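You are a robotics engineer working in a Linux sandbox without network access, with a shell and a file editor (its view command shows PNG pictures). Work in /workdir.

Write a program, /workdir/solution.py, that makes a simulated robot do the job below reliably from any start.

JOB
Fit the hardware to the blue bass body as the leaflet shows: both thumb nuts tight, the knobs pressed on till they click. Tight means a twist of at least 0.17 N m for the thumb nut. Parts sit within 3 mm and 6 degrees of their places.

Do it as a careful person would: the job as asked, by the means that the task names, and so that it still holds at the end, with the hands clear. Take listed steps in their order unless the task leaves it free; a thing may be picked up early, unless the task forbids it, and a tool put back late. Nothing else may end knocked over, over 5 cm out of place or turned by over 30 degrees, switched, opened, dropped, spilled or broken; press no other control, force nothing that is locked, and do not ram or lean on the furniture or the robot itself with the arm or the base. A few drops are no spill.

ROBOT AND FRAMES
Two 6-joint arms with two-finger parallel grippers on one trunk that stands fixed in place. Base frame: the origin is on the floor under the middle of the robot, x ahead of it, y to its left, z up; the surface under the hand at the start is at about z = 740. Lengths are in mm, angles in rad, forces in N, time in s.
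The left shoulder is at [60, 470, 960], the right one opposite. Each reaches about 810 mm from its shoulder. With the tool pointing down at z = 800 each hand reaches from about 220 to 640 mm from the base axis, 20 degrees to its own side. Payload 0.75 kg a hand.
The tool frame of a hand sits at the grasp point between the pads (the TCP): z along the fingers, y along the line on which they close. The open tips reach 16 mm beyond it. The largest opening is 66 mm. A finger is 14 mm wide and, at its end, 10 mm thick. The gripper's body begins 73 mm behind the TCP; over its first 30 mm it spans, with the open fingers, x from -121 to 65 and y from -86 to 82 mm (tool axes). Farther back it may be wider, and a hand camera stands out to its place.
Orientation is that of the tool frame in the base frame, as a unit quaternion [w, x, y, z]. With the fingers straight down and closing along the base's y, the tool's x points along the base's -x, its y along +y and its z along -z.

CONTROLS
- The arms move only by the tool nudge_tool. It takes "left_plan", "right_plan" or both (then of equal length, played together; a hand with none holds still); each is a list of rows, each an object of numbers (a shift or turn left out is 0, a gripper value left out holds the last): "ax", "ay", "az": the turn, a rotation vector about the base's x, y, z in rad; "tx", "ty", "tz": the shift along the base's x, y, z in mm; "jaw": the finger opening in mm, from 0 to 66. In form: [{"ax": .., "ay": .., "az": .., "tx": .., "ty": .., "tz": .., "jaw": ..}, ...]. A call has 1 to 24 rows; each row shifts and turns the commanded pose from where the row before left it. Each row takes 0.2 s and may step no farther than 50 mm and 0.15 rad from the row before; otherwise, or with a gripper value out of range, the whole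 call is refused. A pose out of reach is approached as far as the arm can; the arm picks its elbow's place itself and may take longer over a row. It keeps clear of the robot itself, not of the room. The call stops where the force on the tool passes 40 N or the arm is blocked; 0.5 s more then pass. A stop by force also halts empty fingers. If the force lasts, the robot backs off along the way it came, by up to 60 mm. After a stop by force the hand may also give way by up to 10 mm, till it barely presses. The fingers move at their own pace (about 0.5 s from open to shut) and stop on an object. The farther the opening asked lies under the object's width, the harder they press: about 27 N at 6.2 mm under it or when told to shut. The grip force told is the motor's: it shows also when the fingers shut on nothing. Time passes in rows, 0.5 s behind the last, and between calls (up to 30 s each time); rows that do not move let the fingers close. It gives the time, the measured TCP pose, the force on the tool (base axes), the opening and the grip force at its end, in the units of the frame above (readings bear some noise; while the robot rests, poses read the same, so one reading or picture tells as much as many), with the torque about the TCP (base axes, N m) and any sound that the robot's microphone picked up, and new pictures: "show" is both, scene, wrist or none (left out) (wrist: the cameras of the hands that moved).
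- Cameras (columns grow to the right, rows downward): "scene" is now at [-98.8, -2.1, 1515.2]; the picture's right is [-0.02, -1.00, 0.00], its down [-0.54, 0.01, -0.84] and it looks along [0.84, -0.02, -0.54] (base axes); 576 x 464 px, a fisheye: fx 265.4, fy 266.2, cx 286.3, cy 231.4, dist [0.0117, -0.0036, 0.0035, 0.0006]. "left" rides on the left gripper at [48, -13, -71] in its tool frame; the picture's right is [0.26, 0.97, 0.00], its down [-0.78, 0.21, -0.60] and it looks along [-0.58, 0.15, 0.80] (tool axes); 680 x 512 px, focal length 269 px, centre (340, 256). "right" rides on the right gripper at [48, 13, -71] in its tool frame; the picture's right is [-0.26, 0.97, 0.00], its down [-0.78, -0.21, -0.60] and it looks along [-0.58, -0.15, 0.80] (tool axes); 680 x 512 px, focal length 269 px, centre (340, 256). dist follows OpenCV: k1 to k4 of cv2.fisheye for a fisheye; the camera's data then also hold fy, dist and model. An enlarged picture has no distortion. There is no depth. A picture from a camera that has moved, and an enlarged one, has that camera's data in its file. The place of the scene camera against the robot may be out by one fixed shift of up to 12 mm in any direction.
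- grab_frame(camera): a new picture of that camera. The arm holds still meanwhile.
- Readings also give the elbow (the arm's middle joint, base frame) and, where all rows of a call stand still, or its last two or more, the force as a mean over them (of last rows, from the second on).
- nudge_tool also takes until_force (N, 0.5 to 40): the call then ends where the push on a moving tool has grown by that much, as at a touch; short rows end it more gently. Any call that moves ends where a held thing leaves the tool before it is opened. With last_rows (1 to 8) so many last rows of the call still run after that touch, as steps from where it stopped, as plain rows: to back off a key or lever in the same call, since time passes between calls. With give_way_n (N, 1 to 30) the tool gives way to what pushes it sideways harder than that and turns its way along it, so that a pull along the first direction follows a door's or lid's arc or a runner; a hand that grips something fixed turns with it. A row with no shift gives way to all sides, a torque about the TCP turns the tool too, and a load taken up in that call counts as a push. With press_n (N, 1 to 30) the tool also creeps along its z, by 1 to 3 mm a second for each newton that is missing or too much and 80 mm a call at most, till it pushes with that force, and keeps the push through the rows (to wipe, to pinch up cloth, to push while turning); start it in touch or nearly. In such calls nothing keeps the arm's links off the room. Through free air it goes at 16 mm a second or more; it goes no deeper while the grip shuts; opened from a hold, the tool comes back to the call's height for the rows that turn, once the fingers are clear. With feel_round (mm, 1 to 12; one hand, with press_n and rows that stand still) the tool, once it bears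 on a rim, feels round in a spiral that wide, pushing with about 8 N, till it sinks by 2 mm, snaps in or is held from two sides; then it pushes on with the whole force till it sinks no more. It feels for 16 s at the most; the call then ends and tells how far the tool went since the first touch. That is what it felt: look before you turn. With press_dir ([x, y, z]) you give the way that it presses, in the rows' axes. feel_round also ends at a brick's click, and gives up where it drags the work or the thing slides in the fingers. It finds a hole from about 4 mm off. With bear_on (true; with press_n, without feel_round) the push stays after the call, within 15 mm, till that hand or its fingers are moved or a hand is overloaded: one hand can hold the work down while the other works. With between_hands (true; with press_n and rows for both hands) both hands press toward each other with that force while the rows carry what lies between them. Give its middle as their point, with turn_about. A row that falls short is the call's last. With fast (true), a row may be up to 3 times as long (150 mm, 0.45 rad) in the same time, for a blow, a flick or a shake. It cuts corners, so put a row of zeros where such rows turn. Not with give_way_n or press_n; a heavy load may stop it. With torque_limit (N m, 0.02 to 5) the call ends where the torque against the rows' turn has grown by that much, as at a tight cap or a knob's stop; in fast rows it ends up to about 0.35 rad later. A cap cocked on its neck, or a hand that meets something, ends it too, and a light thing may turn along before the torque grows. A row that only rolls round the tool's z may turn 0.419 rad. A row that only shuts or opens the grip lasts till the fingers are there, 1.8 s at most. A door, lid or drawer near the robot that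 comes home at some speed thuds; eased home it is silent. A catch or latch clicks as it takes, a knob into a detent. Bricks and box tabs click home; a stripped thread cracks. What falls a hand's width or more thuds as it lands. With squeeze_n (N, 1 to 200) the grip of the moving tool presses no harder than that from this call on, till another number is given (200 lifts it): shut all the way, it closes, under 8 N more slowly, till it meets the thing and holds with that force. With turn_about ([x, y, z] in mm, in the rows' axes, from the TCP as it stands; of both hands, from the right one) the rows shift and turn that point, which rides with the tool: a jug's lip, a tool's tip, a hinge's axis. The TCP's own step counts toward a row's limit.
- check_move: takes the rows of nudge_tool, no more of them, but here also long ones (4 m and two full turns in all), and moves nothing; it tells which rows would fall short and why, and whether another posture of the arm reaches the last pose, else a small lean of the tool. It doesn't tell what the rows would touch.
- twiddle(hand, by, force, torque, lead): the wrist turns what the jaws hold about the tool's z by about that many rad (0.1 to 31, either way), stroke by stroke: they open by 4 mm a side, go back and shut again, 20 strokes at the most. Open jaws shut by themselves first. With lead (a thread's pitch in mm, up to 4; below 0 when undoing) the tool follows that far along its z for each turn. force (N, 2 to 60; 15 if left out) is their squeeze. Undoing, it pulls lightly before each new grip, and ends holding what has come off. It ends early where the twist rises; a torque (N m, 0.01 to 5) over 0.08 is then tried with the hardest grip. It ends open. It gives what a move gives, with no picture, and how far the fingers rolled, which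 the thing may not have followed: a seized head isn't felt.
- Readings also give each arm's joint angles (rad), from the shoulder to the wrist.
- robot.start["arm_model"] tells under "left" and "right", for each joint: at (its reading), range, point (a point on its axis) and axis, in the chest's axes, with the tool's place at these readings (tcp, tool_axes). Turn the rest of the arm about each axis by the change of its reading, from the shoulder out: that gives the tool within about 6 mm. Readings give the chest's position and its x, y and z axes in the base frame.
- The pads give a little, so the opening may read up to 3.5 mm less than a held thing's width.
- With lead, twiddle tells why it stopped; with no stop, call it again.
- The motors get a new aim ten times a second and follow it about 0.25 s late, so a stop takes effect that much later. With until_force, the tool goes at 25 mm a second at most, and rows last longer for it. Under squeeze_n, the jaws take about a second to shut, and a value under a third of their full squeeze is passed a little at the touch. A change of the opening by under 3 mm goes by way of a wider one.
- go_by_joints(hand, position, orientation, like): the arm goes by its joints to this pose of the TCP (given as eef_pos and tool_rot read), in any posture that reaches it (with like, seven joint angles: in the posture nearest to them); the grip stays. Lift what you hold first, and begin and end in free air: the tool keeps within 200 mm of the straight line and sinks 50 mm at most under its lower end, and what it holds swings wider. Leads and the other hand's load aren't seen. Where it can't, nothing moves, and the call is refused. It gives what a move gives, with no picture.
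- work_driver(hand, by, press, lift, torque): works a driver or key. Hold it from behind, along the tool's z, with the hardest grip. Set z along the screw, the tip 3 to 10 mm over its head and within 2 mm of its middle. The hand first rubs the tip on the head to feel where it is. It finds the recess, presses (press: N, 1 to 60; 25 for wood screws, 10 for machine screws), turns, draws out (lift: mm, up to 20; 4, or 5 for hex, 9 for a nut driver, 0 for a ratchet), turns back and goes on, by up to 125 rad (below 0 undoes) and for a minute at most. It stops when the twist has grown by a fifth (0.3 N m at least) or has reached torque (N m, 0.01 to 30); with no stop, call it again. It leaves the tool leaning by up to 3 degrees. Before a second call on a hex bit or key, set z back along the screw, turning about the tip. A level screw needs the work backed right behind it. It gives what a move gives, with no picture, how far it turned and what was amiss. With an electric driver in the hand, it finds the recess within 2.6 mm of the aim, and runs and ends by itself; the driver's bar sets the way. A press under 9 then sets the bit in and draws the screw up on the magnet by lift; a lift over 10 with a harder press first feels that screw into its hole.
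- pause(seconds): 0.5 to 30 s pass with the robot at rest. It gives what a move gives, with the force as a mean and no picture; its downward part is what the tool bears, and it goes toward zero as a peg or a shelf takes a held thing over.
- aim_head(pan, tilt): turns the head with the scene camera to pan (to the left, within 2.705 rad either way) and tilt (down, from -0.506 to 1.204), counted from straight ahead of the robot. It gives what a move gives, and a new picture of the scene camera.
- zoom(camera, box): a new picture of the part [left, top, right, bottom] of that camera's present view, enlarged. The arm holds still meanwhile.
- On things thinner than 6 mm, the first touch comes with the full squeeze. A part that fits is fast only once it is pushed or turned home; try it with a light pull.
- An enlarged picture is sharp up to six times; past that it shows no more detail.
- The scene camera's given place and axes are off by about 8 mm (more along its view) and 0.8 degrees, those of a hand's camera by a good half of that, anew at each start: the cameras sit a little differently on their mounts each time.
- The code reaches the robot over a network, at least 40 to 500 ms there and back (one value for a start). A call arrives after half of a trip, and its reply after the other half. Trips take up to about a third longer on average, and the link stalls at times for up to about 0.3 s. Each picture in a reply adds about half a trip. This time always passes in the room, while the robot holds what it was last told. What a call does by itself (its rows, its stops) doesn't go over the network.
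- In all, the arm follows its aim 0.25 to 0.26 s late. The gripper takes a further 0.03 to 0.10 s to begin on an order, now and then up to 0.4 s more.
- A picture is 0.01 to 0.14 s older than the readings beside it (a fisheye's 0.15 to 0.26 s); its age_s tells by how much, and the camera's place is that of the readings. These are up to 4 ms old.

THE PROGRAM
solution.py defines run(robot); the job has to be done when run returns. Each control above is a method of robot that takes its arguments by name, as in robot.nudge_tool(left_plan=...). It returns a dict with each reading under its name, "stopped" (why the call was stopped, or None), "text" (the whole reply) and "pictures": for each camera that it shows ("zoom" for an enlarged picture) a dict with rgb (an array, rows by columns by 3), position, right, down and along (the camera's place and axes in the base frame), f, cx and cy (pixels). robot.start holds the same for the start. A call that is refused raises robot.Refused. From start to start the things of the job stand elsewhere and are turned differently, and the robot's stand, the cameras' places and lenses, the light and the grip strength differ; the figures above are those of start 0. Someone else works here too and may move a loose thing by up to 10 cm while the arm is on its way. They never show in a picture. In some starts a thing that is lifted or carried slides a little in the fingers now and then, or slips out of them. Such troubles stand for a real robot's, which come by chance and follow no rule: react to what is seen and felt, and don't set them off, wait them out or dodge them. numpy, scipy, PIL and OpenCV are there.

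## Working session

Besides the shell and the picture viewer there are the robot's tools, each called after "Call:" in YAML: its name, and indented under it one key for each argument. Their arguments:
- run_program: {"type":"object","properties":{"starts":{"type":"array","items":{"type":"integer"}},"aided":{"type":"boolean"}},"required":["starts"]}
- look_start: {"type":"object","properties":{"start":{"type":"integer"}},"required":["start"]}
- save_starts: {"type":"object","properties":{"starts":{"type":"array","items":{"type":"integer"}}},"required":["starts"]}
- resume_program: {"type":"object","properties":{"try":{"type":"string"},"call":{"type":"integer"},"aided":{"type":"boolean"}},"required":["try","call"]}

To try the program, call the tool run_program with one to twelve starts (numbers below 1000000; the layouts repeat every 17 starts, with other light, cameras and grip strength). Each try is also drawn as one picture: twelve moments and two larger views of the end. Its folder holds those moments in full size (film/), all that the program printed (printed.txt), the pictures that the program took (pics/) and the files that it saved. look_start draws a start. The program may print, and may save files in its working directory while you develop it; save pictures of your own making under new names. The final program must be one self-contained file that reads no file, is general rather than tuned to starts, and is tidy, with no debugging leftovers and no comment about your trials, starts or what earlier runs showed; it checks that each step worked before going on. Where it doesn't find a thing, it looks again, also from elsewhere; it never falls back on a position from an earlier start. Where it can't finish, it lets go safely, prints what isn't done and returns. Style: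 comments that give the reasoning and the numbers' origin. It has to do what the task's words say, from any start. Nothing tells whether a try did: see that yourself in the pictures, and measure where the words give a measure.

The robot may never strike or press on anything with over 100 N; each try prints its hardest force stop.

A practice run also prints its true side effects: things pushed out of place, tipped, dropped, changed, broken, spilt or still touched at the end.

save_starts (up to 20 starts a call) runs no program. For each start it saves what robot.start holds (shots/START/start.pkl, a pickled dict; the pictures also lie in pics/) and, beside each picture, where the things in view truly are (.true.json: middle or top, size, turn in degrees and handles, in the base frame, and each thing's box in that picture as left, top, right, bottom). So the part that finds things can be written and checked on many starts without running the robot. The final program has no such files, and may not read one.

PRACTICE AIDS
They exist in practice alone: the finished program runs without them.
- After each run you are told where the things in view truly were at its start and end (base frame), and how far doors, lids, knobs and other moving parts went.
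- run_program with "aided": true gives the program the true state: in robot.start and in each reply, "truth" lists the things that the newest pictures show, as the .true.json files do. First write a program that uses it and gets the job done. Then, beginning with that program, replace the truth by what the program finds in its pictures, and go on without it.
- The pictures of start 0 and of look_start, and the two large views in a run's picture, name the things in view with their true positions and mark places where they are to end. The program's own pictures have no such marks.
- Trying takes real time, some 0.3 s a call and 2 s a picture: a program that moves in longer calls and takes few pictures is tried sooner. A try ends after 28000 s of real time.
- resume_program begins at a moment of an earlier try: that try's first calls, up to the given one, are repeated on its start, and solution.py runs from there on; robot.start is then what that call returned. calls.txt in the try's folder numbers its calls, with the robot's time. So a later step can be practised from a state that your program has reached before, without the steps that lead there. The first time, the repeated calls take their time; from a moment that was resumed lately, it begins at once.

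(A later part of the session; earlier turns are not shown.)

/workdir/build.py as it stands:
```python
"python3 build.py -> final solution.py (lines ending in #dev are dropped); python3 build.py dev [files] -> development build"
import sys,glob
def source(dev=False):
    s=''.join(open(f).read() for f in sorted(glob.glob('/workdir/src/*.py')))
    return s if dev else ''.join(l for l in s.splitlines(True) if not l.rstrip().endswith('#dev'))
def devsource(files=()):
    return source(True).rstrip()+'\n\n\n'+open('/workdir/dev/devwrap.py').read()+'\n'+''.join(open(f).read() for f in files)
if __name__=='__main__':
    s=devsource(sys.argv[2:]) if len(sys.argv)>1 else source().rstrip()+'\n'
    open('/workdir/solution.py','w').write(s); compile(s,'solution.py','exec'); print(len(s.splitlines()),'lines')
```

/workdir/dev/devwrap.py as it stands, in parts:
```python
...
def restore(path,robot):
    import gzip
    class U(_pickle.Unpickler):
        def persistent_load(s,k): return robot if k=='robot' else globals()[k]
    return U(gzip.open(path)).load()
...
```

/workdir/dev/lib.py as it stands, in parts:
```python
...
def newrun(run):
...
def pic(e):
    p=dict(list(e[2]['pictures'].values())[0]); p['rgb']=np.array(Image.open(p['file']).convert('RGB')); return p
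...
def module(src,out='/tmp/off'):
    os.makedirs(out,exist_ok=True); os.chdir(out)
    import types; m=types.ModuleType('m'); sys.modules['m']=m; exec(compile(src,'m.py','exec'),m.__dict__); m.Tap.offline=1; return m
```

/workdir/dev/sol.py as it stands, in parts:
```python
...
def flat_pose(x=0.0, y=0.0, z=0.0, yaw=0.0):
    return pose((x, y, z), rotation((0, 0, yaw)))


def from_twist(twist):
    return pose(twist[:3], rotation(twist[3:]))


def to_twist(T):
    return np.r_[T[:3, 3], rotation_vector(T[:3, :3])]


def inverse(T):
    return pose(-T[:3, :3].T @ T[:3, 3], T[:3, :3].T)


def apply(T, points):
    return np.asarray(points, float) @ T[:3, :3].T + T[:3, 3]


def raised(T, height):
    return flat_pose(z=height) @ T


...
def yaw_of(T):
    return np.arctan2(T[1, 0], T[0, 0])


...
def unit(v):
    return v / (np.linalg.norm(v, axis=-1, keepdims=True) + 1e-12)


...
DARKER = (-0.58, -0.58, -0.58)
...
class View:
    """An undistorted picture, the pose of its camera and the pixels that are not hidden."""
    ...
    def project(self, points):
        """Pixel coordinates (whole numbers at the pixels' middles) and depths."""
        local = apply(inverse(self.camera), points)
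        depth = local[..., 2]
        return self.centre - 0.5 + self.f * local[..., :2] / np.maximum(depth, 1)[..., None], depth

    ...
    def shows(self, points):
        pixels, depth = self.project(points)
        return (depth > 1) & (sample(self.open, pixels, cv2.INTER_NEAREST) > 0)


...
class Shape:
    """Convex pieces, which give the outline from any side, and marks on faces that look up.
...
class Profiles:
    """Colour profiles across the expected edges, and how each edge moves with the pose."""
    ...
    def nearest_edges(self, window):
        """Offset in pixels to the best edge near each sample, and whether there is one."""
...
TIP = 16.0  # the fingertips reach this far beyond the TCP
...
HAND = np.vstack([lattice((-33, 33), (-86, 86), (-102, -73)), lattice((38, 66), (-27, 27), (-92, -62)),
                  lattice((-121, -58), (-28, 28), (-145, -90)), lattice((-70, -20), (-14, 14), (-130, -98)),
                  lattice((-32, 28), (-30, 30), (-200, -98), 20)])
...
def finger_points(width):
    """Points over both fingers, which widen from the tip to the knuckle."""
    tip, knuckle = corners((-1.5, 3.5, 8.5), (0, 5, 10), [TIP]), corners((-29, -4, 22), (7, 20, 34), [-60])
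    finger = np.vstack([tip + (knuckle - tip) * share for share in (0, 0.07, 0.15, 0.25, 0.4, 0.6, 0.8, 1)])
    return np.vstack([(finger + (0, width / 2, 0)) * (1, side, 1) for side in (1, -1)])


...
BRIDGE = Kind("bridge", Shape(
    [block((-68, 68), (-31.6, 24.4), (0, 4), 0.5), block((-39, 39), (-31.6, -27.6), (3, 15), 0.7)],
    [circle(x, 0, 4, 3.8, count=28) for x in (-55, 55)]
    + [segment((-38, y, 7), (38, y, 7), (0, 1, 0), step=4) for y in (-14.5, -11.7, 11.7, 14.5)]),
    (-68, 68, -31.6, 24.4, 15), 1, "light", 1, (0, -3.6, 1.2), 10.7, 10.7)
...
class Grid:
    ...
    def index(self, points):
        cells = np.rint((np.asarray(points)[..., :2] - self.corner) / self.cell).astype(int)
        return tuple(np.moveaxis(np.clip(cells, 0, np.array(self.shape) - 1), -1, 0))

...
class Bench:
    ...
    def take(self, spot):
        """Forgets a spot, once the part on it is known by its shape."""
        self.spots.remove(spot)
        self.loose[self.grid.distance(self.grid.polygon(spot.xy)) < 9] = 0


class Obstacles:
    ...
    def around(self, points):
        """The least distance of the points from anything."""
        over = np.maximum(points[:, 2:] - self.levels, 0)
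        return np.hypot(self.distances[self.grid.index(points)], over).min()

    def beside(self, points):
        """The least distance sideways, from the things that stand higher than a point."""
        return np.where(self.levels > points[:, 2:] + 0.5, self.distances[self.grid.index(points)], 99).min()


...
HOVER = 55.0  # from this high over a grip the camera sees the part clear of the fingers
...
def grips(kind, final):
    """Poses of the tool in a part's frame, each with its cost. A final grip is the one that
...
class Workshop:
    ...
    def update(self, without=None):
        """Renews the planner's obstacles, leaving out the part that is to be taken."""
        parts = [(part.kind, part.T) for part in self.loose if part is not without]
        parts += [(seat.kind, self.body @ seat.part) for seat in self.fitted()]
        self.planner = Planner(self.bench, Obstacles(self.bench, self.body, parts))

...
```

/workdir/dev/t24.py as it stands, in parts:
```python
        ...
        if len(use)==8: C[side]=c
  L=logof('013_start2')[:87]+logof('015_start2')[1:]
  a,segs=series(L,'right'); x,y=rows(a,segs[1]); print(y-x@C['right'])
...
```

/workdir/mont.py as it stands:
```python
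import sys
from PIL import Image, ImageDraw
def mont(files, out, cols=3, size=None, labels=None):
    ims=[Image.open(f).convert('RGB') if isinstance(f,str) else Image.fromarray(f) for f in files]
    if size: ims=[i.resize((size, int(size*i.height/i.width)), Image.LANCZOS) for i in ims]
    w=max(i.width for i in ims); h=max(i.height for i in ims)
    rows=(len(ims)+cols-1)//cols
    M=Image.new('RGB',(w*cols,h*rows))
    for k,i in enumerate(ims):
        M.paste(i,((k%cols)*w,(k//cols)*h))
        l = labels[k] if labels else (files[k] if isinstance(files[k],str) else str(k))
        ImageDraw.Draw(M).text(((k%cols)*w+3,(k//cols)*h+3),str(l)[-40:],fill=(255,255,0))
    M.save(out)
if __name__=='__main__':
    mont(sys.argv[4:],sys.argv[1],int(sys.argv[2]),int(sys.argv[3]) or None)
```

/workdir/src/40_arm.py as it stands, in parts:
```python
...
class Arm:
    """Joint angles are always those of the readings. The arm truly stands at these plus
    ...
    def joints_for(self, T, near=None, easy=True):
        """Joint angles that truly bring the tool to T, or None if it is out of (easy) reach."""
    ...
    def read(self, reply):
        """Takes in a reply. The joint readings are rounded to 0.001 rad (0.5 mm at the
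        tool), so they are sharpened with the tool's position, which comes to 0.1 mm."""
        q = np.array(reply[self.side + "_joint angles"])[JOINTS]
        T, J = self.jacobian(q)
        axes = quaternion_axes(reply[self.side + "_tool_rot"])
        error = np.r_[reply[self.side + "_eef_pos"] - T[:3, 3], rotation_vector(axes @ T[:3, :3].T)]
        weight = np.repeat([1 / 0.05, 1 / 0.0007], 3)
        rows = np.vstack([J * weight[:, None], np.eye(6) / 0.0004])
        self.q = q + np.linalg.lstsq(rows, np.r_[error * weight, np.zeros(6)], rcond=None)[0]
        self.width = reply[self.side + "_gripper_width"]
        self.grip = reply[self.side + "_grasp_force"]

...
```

```bash
cd /workdir && for s in 21 22 25; do echo == $s; grep -v "^\[[0-9]*\] \(body\|finger\) " runs/017_start$s/notes.txt | cut -c1-200; done
```

```text
== 21
[53] offsets [ 1.41  0.52 -0.72 -3.38  0.31  0.97] [-2.23  0.18  3.85  0.16 -0.14  0.01] [ 437.52 -215.2   783.33]
[71] offsets [-0.74 -0.28 -0.05  2.83 -0.72  1.65] [-5.23 -2.04  4.6   0.3   0.41 -0.27] [ 439.41 -218.    782.62]
[71] CHECKPOINT surveyed
[73] inspect bridge right [ 309.   -409.    740.62] [0.81 0.46] 302 [ 307.69 -404.7   741.16   -0.16   -0.72    7.12]
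[73] direct bridge inf
[73] Traceback (most recent call last):
  File "solution.py", line 1555, in run
    try: main(Tap(robot))
         ~~~~^^^^^^^^^^^^
  File "solution.py", line 1579, in main
    seat=J.seats[0]; turn=J.fetch(seat)
                          ~~~~~~~^^^^^^
  File "solution.py", line 1467, in fetch
    raise Trouble(f"there is no way to grip the {kind.name}")
<run_path>.Trouble: there is no way to grip the bridge

[73] real 169 s
== 22
[53] offsets [-0.04  0.17 -0.06  0.55 -0.63  0.26] [ 0.13  2.66  9.13 -0.15 -0.37  0.26] [ 438.03 -214.04  781.72]
[73] offsets [-1.17 -0.33  0.33  2.93  0.46 -1.  ] [-1.45  0.38  3.83  0.08  0.25 -0.31] [ 437.91 -215.19  782.02]
[73] CHECKPOINT surveyed
[75] inspect bridge right [ 337.11 -427.03  740.02] [0.49 0.85] 266 [ 338.25 -422.46  740.02    0.07    0.24   -3.38]
[75] direct bridge inf
[75] Traceback (most recent call last):
  File "solution.py", line 1555, in run
    try: main(Tap(robot))
         ~~~~^^^^^^^^^^^^
  File "solution.py", line 1579, in main
    seat=J.seats[0]; turn=J.fetch(seat)
                          ~~~~~~~^^^^^^
  File "solution.py", line 1467, in fetch
    raise Trouble(f"there is no way to grip the {kind.name}")
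<run_path>.Trouble: there is no way to grip the bridge

[75] real 164 s
== 25
[54] offsets [ 0.66  0.09 -0.15 -1.21 -1.58  1.71] [-0.7   1.32  6.08  0.14  0.03  0.25] [ 442.25 -213.29  782.78]
[74] offsets [ 0.03  0.34 -0.51 -1.4   0.63 -1.8 ] [ 1.87  2.29 -5.75 -0.14  0.1  -0.46] [ 441.   -211.57  783.33]
[74] CHECKPOINT surveyed
[76] inspect bridge right [ 314.   -398.    741.33] [0.48 0.88] 307 [ 312.68 -395.8   741.54   -0.11   -0.85    0.66]
[76] direct bridge inf
[76] Traceback (most recent call last):
  File "solution.py", line 1555, in run
    try: main(Tap(robot))
         ~~~~^^^^^^^^^^^^
  File "solution.py", line 1579, in main
    seat=J.seats[0]; turn=J.fetch(seat)
                          ~~~~~~~^^^^^^
  File "solution.py", line 1467, in fetch
    raise Trouble(f"there is no way to grip the {kind.name}")
<run_path>.Trouble: there is no way to grip the bridge

[76] real 163 s
```

```bash
cd /workdir/dev && cat > t26.py <<'EOF'
from lib import *
m=module(build.devsource()); globals().update({k:v for k,v in m.__dict__.items() if not k.startswith('__')})
for s,P in ((21,(307.69,-404.7,741.16,7.12)),(22,(338.25,-422.46,740,-3.4)),(25,(312.68,-395.8,741.5,.66))):
    J=restore(glob.glob(f'/workdir/runs/017_start{s}/ckpt/*.pkl')[0],None); R=J.rig.right
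    T=flat_pose(*P[:3],np.radians(P[3])); spot=min(J.bench.spots,key=lambda s:np.linalg.norm(s.middle-T[:3,3])); J.bench.take(spot); J.update()
    ob=J.planner.obstacles
    for cost,g in grips(BRIDGE,False):
        G=T@g; q=R.joints_for(G,easy=False); q2=R.joints_for(raised(G,HOVER),q,easy=False) if q is not None else None
        print(s,'%.1f'%cost,round(np.degrees(yaw_of(G))),'hand %.0f fingers %.1f'%(ob.around(apply(G,HAND)),ob.beside(apply(G,finger_points(66)))),q,R.joints_for(G) is not None,q2 is not None and R.joints_for(raised(G,HOVER),q) is not None)
print(R.limits)
EOF
python3 t26.py; cd ..; python3 dev/mont.py pics/m.png 3 600 runs/017_start2[125]/fits/*map.png
```

```text
21 0.0 -173 hand 0 fingers 23.2 [0.22 0.26 2.47 0.06 0.41 0.1 ] True True
21 0.0 7 hand 36 fingers 26.4 None False False
21 0.9 -173 hand 4 fingers 26.4 None False False
21 0.9 7 hand 20 fingers 24.4 None False False
21 0.9 -173 hand 0 fingers 21.2 [0.21 0.34 2.33 0.09 0.65 0.06] True True
21 0.9 7 hand 51 fingers 30.4 None False False
21 1.7 -173 hand 21 fingers 30.4 None False False
21 1.7 7 hand 5 fingers 22.0 None False False
21 1.7 -173 hand 0 fingers 8.8 [0.2  0.43 2.19 0.1  0.86 0.04] True True
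21 1.7 7 hand 56 fingers 33.2 None False False
21 2.6 -173 hand 41 fingers 33.2 None False False
21 2.6 7 hand 0 fingers 10.8 None False False
21 2.4 -173 hand 0 fingers 4.0 [0.19 0.51 2.08 0.11 1.03 0.03] True True
21 2.4 7 hand 39 fingers 35.2 None False False
21 3.0 -173 hand 0 fingers 0.0 [0.19 0.58 2.   0.11 1.15 0.03] True True
21 3.0 7 hand 23 fingers 36.0 None False False
21 3.3 -173 hand 28 fingers 35.2 None False False
21 3.3 7 hand 0 fingers 7.2 None False False
21 3.5 -173 hand 0 fingers 0.0 [0.18 0.65 1.92 0.11 1.27 0.03] True True
21 3.5 7 hand 6 fingers 36.0 None False False
21 4.0 -173 hand 15 fingers 36.0 None False False
21 4.0 7 hand 0 fingers 0.0 None False False
22 0.0 177 hand 0 fingers 28.0 [ 0.16  0.32  2.36 -0.01  0.47  0.21] True True
22 0.0 -3 hand 30 fingers 29.6 [ 0.16  0.31  2.38 -0.01  0.46 -2.92] False False
22 0.9 177 hand 16 fingers 29.6 [ 0.19  0.27  2.49 -0.2   0.23  0.43] False True
22 0.9 -3 hand 12 fingers 28.4 [ 0.14  0.38  2.25  0.04  0.7  -2.99] False False
22 0.9 177 hand 0 fingers 27.2 [0.13 0.4  2.22 0.04 0.71 0.15] True True
22 0.9 -3 hand 44 fingers 30.8 [ 0.19  0.26  2.51 -0.23  0.21 -2.68] False True
22 1.7 177 hand 37 fingers 30.4 None False False
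22 1.7 -3 hand 0 fingers 21.6 None False False
22 1.7 177 hand 0 fingers 19.6 [0.11 0.49 2.08 0.06 0.93 0.11] True True
22 1.7 -3 hand 43 fingers 32.0 None False False
22 2.6 177 hand 37 fingers 32.0 None False False
22 2.6 -3 hand 0 fingers 20.4 None False False
22 2.4 177 hand 0 fingers 20.8 [0.1  0.57 1.96 0.08 1.1  0.1 ] True True
22 2.4 -3 hand 39 fingers 32.8 None False False
22 3.0 177 hand 0 fingers 15.2 [0.09 0.64 1.88 0.08 1.22 0.09] True True
22 3.0 -3 hand 22 fingers 33.6 None False False
22 3.3 177 hand 27 fingers 32.8 None False False
22 3.3 -3 hand 0 fingers 19.2 None False False
22 3.5 177 hand 0 fingers 14.8 [0.09 0.71 1.8  0.09 1.34 0.09] True True
22 3.5 -3 hand 6 fingers 34.8 None False False
22 4.0 177 hand 14 fingers 34.8 None False False
22 4.0 -3 hand 0 fingers 16.0 None False False
25 0.0 -179 hand 0 fingers 17.2 [0.25 0.28 2.43 0.02 0.46 0.23] True True
25 0.0 1 hand 34 fingers 20.4 [ 0.26  0.27  2.46  0.02  0.44 -2.91] False False
25 0.9 -179 hand 20 fingers 19.6 [ 0.29  0.23  2.56 -0.25  0.22  0.53] False True
25 0.9 1 hand 30 fingers 18.4 None False False
25 0.9 -179 hand 0 fingers 15.2 [0.22 0.36 2.3  0.09 0.69 0.14] True True
25 0.9 1 hand 43 fingers 22.8 None False False
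25 1.7 -179 hand 47 fingers 22.8 None False False
25 1.7 1 hand 18 fingers 8.8 None False False
25 1.7 -179 hand 0 fingers 4.4 [0.2  0.45 2.16 0.11 0.9  0.1 ] True True
25 1.7 1 hand 51 fingers 26.0 None False False
25 2.6 -179 hand 40 fingers 26.0 None False False
25 2.6 1 hand 6 fingers 5.6 None False False
25 2.4 -179 hand 0 fingers 2.0 [0.18 0.53 2.05 0.12 1.07 0.08] True True
25 2.4 1 hand 39 fingers 27.6 None False False
25 3.0 -179 hand 0 fingers 0.0 [0.17 0.6  1.97 0.13 1.19 0.08] True True
25 3.0 1 hand 22 fingers 28.8 None False False
25 3.3 -179 hand 27 fingers 27.6 None False False
25 3.3 1 hand 0 fingers 4.0 None False False
25 3.5 -179 hand 0 fingers 0.0 [0.17 0.67 1.89 0.14 1.31 0.07] True True
25 3.5 1 hand 6 fingers 30.0 None False False
25 4.0 -179 hand 14 fingers 30.0 None False False
25 4.0 1 hand 0 fingers 0.0 None False False
[[-3.05  3.05]
 [-1.82  1.22]
 [ 0.03  3.11]
 [-3.05  3.05]
 [-1.83  2.2 ]
 [-3.05  3.05]]
python3.13: can't open file '/workdir/dev/mont.py': [Errno 2] No such file or directory
```

View /workdir/pics/m.png

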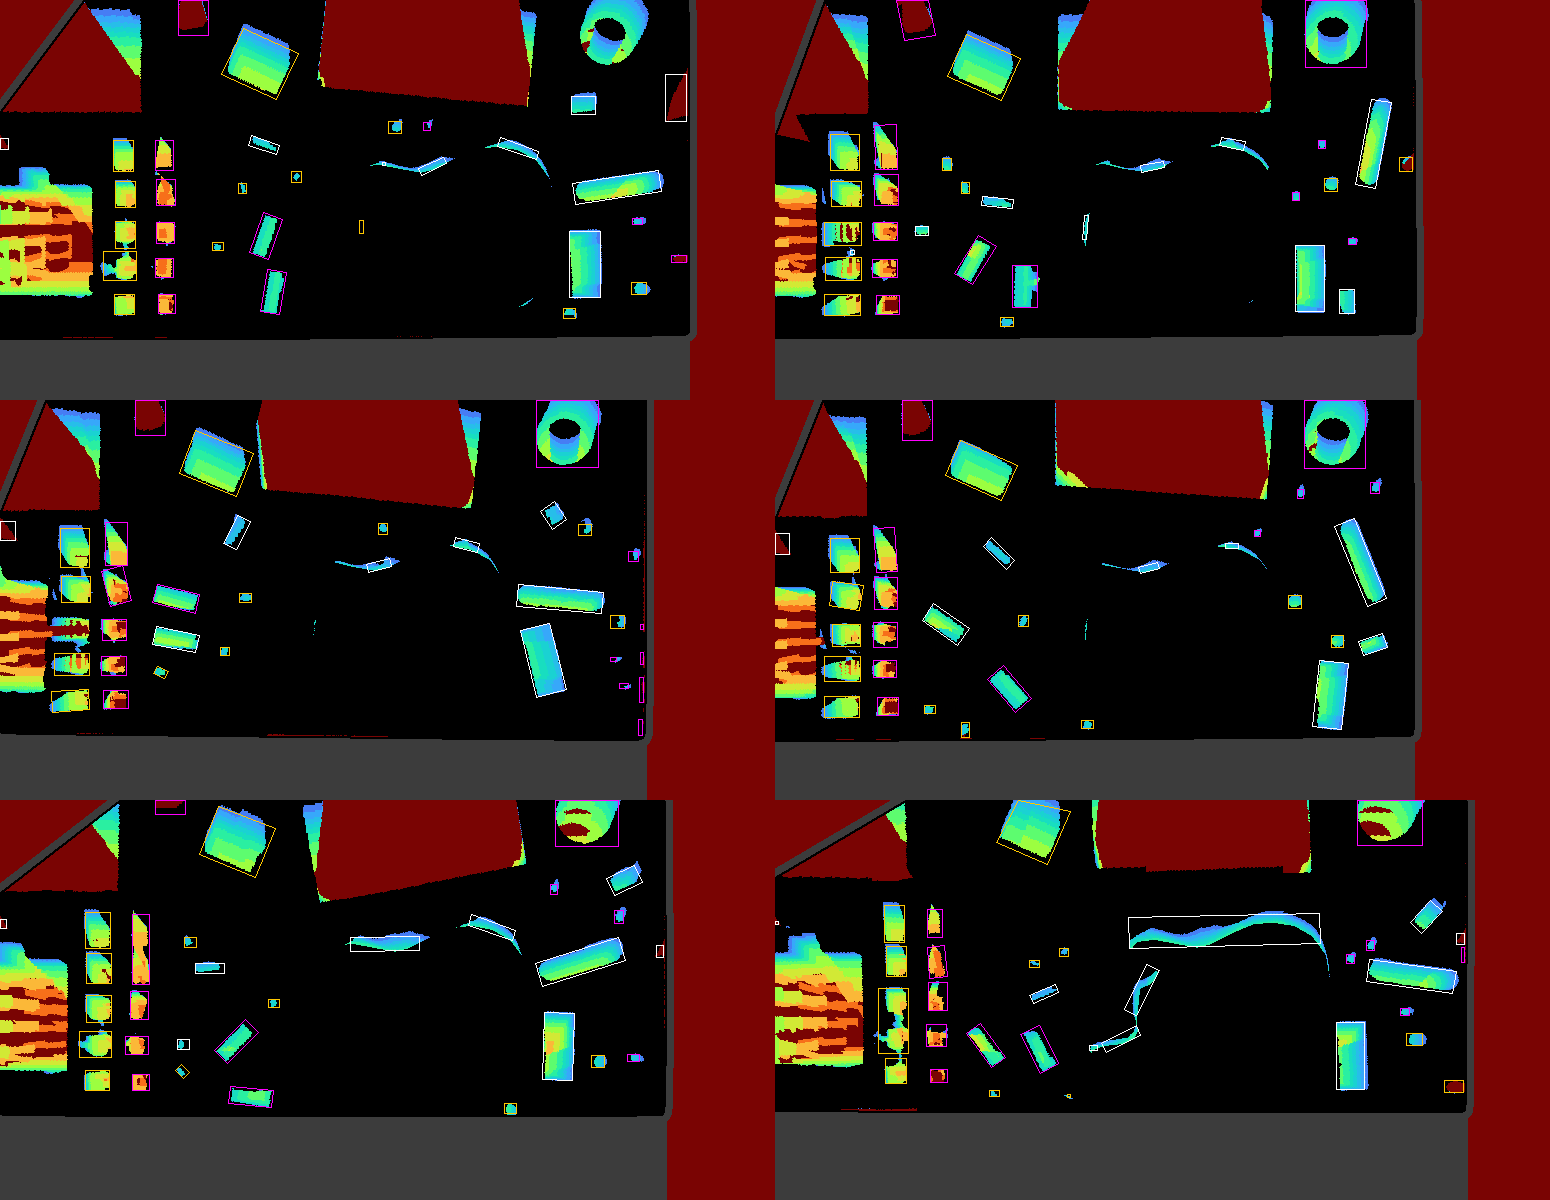

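```bash
cd /workdir; ls *.py; python3 mont.py pics/m.png 2 775 runs/017_start2[125]/fits/*map.png runs/013_start14/fits/*map.png
```

```text
build.py
mont.py
solution.py
```

View /workdir/pics/m.png

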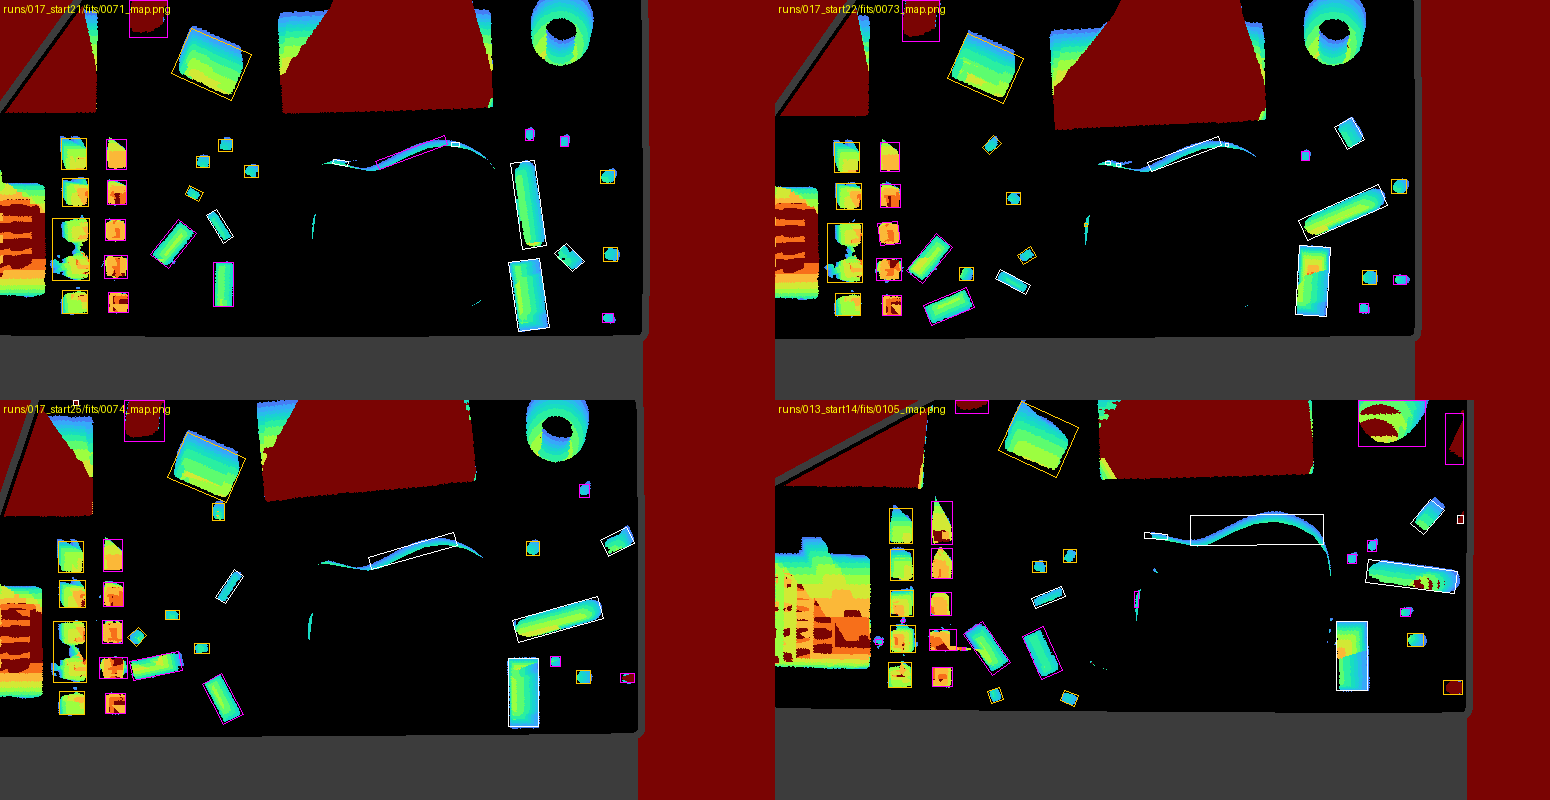

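```bash
cd /workdir; python3 mont.py pics/m.png 3 560 runs/013_start14/fits/005[579]_* runs/013_start14/fits/006[24]_* runs/013_start14/fits/0092_*
```

```text
(no output)
```

View /workdir/pics/m.png

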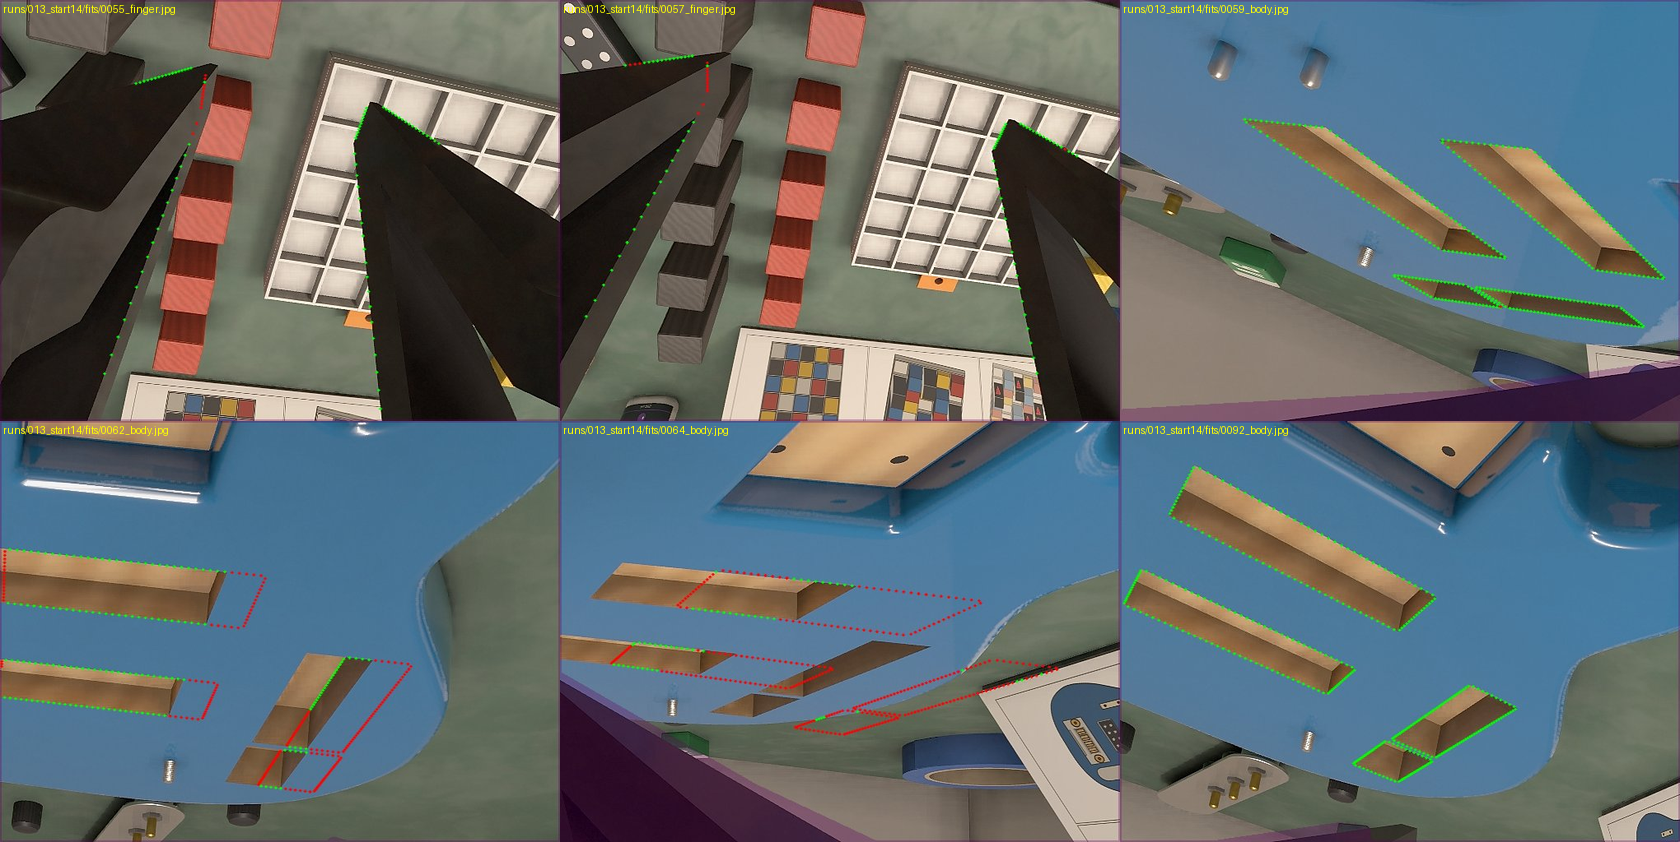

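```bash
cd /workdir; grep -h " finger " runs/017_start*/notes.txt; python3 mont.py pics/m.png 4 440 runs/017_start*/fits/*finger*
```

```text
[34] finger 0.81 [ 1.45  2.8  -2.87 -0.05 -0.25 -0.17]
[36] finger 0.84 [ 0.15 -0.04 -0.52  0.26  0.52  0.16]
[55] finger 0.95 [ 2.01  4.22 -5.59  0.15  0.04  0.57]
[57] finger 0.85 [-0.27  0.19  0.58 -0.11  0.14 -0.12]
[34] finger 0.81 [ 7.87  2.   -5.91 -0.04  0.49 -0.59]
[36] finger 0.84 [ 0.05  0.17 -0.16 -0.57  0.18  0.04]
[55] finger 0.79 [ 2.75  0.35 -2.84  0.06 -0.15  0.45]
[57] finger 0.91 [-0.1   0.12 -0.23  0.16  0.97  0.03]
[34] finger 0.85 [ 4.49  2.03 -4.55 -0.04  0.29 -0.36]
[36] finger 0.84 [-0.    0.18 -0.02 -0.43  0.1   0.22]
[56] finger 0.89 [-1.47 -1.72  5.76 -0.    0.33  0.63]
[58] finger 0.84 [-0.3   0.12  0.38  0.23  0.77 -0.12]
```

View /workdir/pics/m.png

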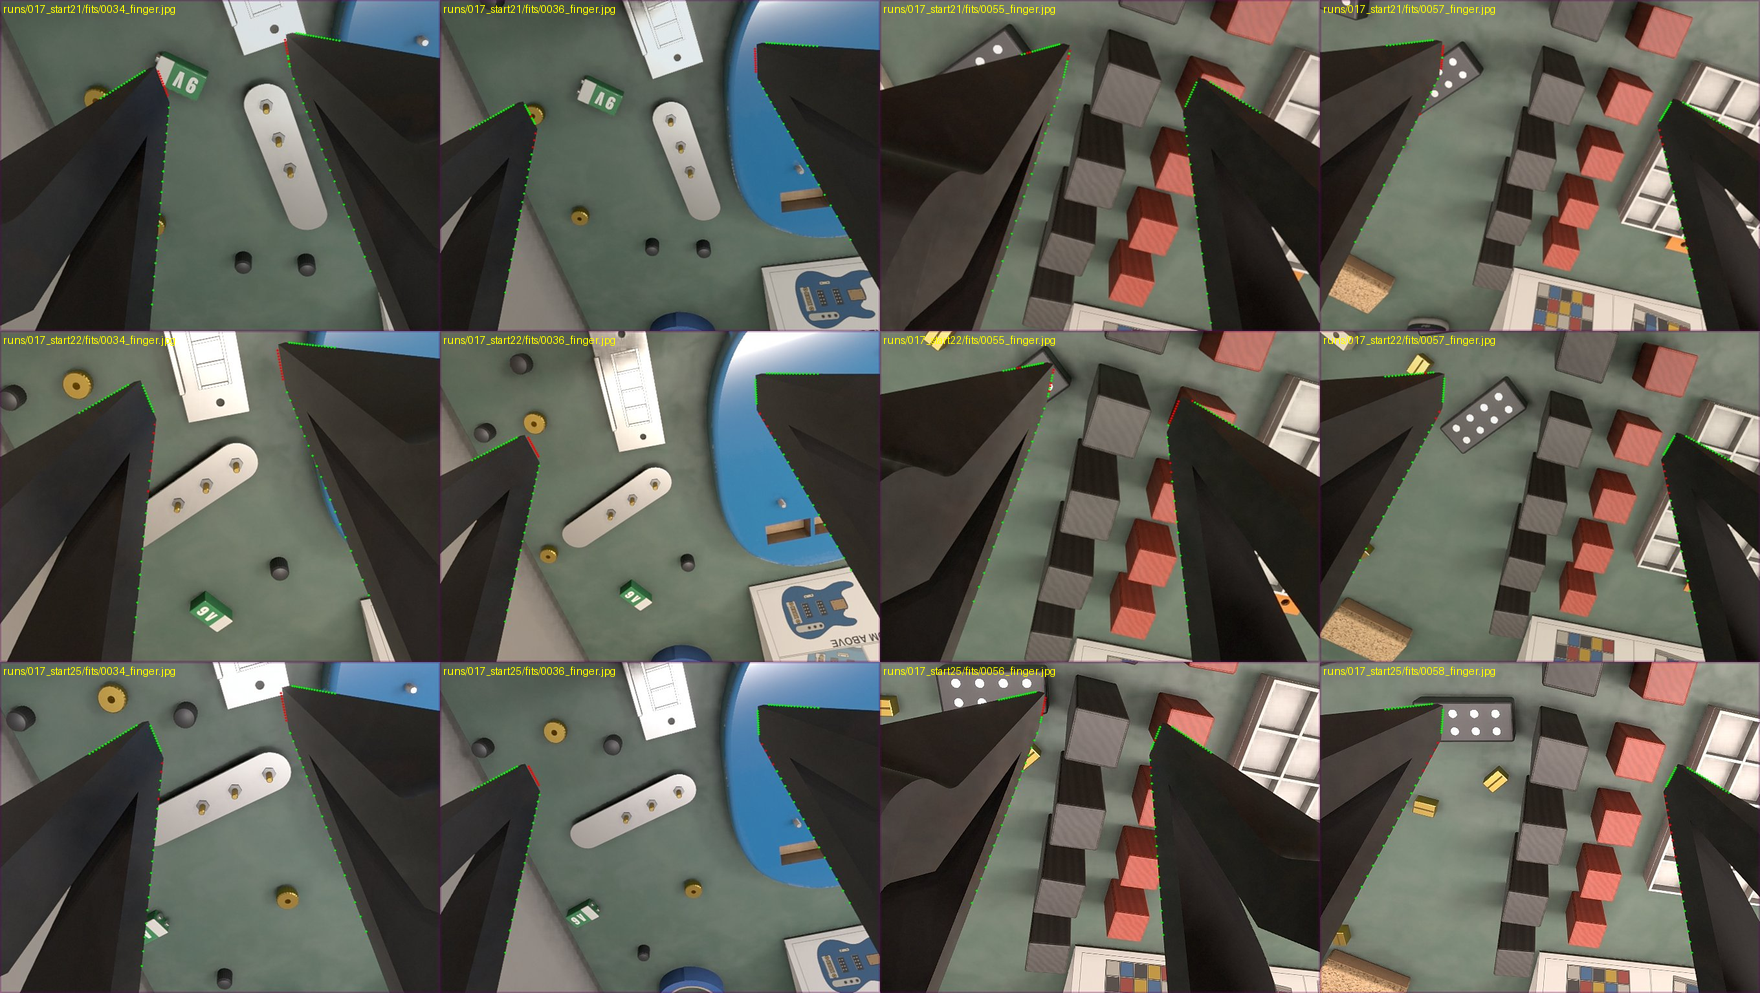

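```bash
cd /workdir/dev && cat > t27.py <<'EOF'
from lib import *
from scipy.optimize import least_squares
data=[]
for run in ['013_start2','013_start14','017_start21','017_start22','017_start25']:
    L=newrun(run); notes=[l for l in open(f'/workdir/runs/{run}/notes.txt') if '] finger' in l]
    for k,l in enumerate(notes):
        i=int(l[1:l.index(']')]); e=L[i]; side=e[1]['camera']; arm=Arm(side,L[0][2])
        t=np.array(notes[k-k%2].split('[')[2].strip(' ]\n').split(),float); t[3:]=np.radians(t[3:])
        if run=='013_start14' and side=='left': continue
        data.append((run+side,View(pic(e),inverse(from_twist(t))@arm.given_mount),L[i-1][2][side+'_gripper_width'],from_twist(t)))
def model(p,width):
    lines=[((-0.4,-0.1+p[0],TIP),(7.0,-0.1+p[1],TIP),(0,1,-1)),((8.14,2.22+p[2],TIP-1),(11.24,8.58+p[3],TIP-16),(0,-1,0)),((-1.78,0.0+p[4],TIP-1),(-17.58,4.45+p[5],TIP-45),(0,1,0))]
    rows=np.vstack([np.c_[np.linspace(a,b,n+2)[1:-1],np.tile(np.r_[unit(np.subtract(b,a)),inw,DARKER],(n,1))] for (a,b,inw),n in zip(lines,(10,16,18))])
    rows[:,1]+=width/2*(1+p[6]/100)
    return np.vstack([rows,rows*np.r_[np.tile((1,-1,1),3),1,1,1]])
groups=sorted(set(d[0] for d in data)); x=np.zeros(7+6*len(groups)+len(data))
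SC=np.r_[1,1,1,.01,.01,.01]
def poseof(x,g): return from_twist(x[7+6*groups.index(g):][:6]*SC)
for it in range(4):
    obs=[]
    for n,(g,v,w,T0) in enumerate(data):
        rows=model(x,w+x[7+6*len(groups)+n]); pr=Profiles([v],Shape(marks=[rows]),poseof(x,g),np.eye(6)*np.r_[.1,.1,.1,0,0,0]**2*9)
        keep=v.shows(apply(poseof(x,g),rows[:,:3])); off,found=pr.nearest_edges(4 if it<2 else 2); obs.append((keep,pr.pixels+off[:,None]*pr.normals,pr.normals,found))
    def res(x,full=False):
        out=[]
        for n,((g,v,w,T0),(keep,px,nr,found)) in enumerate(zip(data,obs)):
            u=v.project(apply(poseof(x,g),model(x,w+x[7+6*len(groups)+n])[keep,:3]))[0]; out.append(((u-px)*nr).sum(1)*found)
        if full: return out
        pri=[to_twist(poseof(x,g)@[d[3] for d in data if d[0]==g][0])/np.r_[5,5,5,.007,.007,.007] for g in groups]
        return np.concatenate(out+pri+[x[7+6*len(groups):]/.2,x[:7]/1])
    x=least_squares(res,x,loss='cauchy',f_scale=1.0).x; r=np.concatenate(res(x,True))
    print(x[:7],'within',(abs(r)<1.3).mean(),np.median(abs(r)),'dw',x[7+6*len(groups):])
for g in groups: t=to_twist(poseof(x,g)@[d[3] for d in data if d[0]==g][0]); print(g,t[:3],np.degrees(t[3:]),x[7+6*groups.index(g):][:6]*np.r_[1,1,1,.57,.57,.57])
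R=[r for r in res(x,True) if len(r)==88]; print(np.median(R,0).round(1))
EOF
python3 t27.py
```

```text
[ 0.08  0.12  0.33  0.46  0.04  0.06 -3.58] within 0.9785353535353535 0.11556307473391447 dw [ 0.04 -0.03 -0.25  0.06 -0.04  0.06 -0.    0.01  0.12 -0.01 -0.08  0.02  0.22 -0.06 -0.05  0.    0.26 -0.11]
[ 0.07  0.12  0.38  0.51  0.04  0.06 -3.6 ] within 0.985479797979798 0.11321002487975985 dw [ 0.04 -0.03 -0.24  0.07 -0.04  0.05  0.    0.01  0.11 -0.01 -0.09  0.01  0.22 -0.04 -0.05  0.01  0.28 -0.12]
[ 0.08  0.12  0.38  0.51  0.04  0.06 -3.62] within 0.9949494949494949 0.11148676160421893 dw [ 0.04 -0.03 -0.24  0.08 -0.04  0.05  0.    0.01  0.11 -0.01 -0.09  0.01  0.23 -0.07 -0.05  0.01  0.28 -0.11]
[ 0.08  0.12  0.38  0.51  0.04  0.06 -3.63] within 0.9949494949494949 0.11194988023227043 dw [ 0.04 -0.03 -0.24  0.07 -0.04  0.05  0.    0.01  0.11 -0.01 -0.08  0.01  0.23 -0.07 -0.05  0.01  0.28 -0.11]
013_start14right [ 3.26 -1.76 -6.7 ] [-0.05  0.34  0.02] [ 1.33  0.63 -3.33 -0.11 -0.14  0.27]
013_start2left [ 3.48 -1.49  0.08] [0.23 0.28 0.34] [ 1.65 -0.63 -4.32  0.08 -0.21 -0.28]
013_start2right [  7.91   3.49 -11.24] [0.02 0.38 0.03] [ 1.12  0.42 -3.04 -0.04 -0.16  0.32]
017_start21left [ 3.13  3.62 -8.2 ] [ 0.09 -0.33  0.21] [ 1.05 -0.58 -2.62 -0.06 -0.37 -0.36]
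017_start21right [ 2.94  3.21 -6.85] [-0.01 -0.08  0.03] [ 1.5   0.41 -3.98  0.04  0.17  0.2 ]
017_start22left [ 3.89 -0.09 -6.05] [0.04 0.06 0.3 ] [ 1.15 -0.44 -3.2  -0.02  0.21 -0.15]
017_start22right [ 9.14  2.51 -9.44] [-0.21  0.37 -0.38] [ 1.26  0.5  -3.54 -0.17 -0.12  0.21]
017_start25left [-0.38 -2.11  2.91] [-0.03  0.38  0.25] [ 1.09 -0.41 -2.85 -0.03  0.05 -0.38]
017_start25right [ 5.81  2.61 -7.99] [-0.09  0.1  -0.01] [ 1.31  0.55 -3.45 -0.04 -0.19  0.35]
[-0.   0.1  0.   0.   0.1  0.   0.  -0.   0.  -0.   0.1  0.1  0.2  0.   0.1  0.   0.  -0.   0.1 -0.   0.   0.  -0.  -0.  -0.  -0.   0.   0.1  0.   0.  -0.  -0.  -0.1
 -0.1 -0.   0.  -0.   0.  -0.1 -0.  -0.  -0.   0.  -0.  -0.1 -0.  -0.  -0.   0.   0.  -0.   0.   0.   0.  -0.1 -0.   0.   0.   0.   0.   0.1  0.   0.1  0.2  0.1  0.1
  0.1  0.   0.   0.1  0.1 -0.  -0.  -0.   0.1  0.   0.   0.   0.   0.  -0.  -0.1 -0.  -0.  -0.  -0.  -0.1 -0. ]
```

```bash
cd /workdir/dev && sed -i 's/((8.14,2.22+p\[2\],TIP-1),(11.24,8.58+p\[3\],TIP-16)/((8.14+p[6],2.22+p[2],TIP-1),(11.24+p[6],8.58+p[3],TIP-16)/; s/((-1.78,0.0+p\[4\],TIP-1),(-17.58,4.45+p\[5\],TIP-45)/((-1.78-p[6],0.0+p[4],TIP-1),(-17.58-p[6],4.45+p[5],TIP-45)/; s/width\/2\*(1+p\[6\]\/100)/width\/2/' t27.py && python3 t27.py
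```

```text
[0.1  0.14 0.44 0.55 0.07 0.08 0.2 ] within 0.9785353535353535 0.11705560271961135 dw [ 0.02 -0.02 -0.27  0.06 -0.06  0.07 -0.02  0.02  0.1  -0.   -0.1   0.03  0.2  -0.05 -0.07  0.02  0.24 -0.11]
[0.1  0.14 0.48 0.59 0.07 0.09 0.2 ] within 0.9842171717171717 0.1093582125990691 dw [ 0.02 -0.01 -0.28  0.06 -0.06  0.07 -0.02  0.03  0.09 -0.   -0.11  0.02  0.2  -0.04 -0.07  0.03  0.24 -0.13]
[0.1  0.14 0.48 0.58 0.08 0.08 0.2 ] within 0.9924242424242424 0.11005432839012533 dw [ 0.02 -0.01 -0.28  0.06 -0.06  0.08 -0.02  0.03  0.09 -0.   -0.11  0.03  0.2  -0.06 -0.07  0.03  0.25 -0.13]
[0.1  0.14 0.48 0.58 0.08 0.08 0.2 ] within 0.9924242424242424 0.1092620907440123 dw [ 0.02 -0.01 -0.28  0.06 -0.06  0.07 -0.02  0.03  0.09 -0.   -0.11  0.03  0.2  -0.06 -0.07  0.03  0.25 -0.12]
013_start14right [ 1.64 -2.32 -3.59] [-0.05  0.3   0.02] [-0.29  0.06 -0.22 -0.11 -0.18  0.27]
013_start2left [ 1.89 -1.05  3.36] [0.23 0.22 0.35] [ 0.07 -0.18 -1.04  0.08 -0.27 -0.27]
013_start2right [ 6.46  3.15 -8.3 ] [0.02 0.35 0.03] [-0.33  0.07 -0.11 -0.04 -0.2   0.32]
017_start21left [ 1.53  4.26 -5.17] [ 0.09 -0.38  0.21] [-0.55  0.06  0.41 -0.06 -0.41 -0.35]
017_start21right [ 1.34  2.85 -3.73] [-0.01 -0.09  0.02] [-0.09  0.05 -0.86  0.04  0.16  0.19]
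017_start22left [ 2.35  0.42 -2.95] [0.05 0.01 0.31] [-0.39  0.08 -0.1  -0.01  0.16 -0.14]
017_start22right [ 7.71  2.12 -6.4 ] [-0.22  0.34 -0.39] [-0.17  0.11 -0.51 -0.18 -0.15  0.2 ]
017_start25left [-2.16 -1.68  6.32] [-0.04  0.33  0.24] [-0.68  0.03  0.56 -0.04  0.   -0.38]
017_start25right [ 4.26  2.17 -4.91] [-0.08  0.06 -0.01] [-0.23  0.12 -0.37 -0.04 -0.22  0.35]
[ 0.   0.   0.  -0.   0.   0.  -0.  -0.   0.   0.   0.1  0.2  0.2  0.1  0.1  0.   0.   0.1  0.  -0.  -0.  -0.  -0.  -0.1 -0.  -0.  -0.   0.1  0.   0.   0.   0.  -0.
  0.  -0.  -0.  -0.  -0.  -0.  -0.  -0.1 -0.   0.  -0.  -0.1 -0.  -0.  -0.   0.   0.  -0.  -0.   0.   0.  -0.   0.   0.   0.1  0.   0.1  0.   0.1  0.1  0.1  0.1  0.1
  0.1  0.   0.   0.   0.   0.  -0.  -0.   0.  -0.  -0.  -0.1 -0.  -0.  -0.  -0.  -0.1 -0.  -0.  -0.1 -0.1 -0. ]
```

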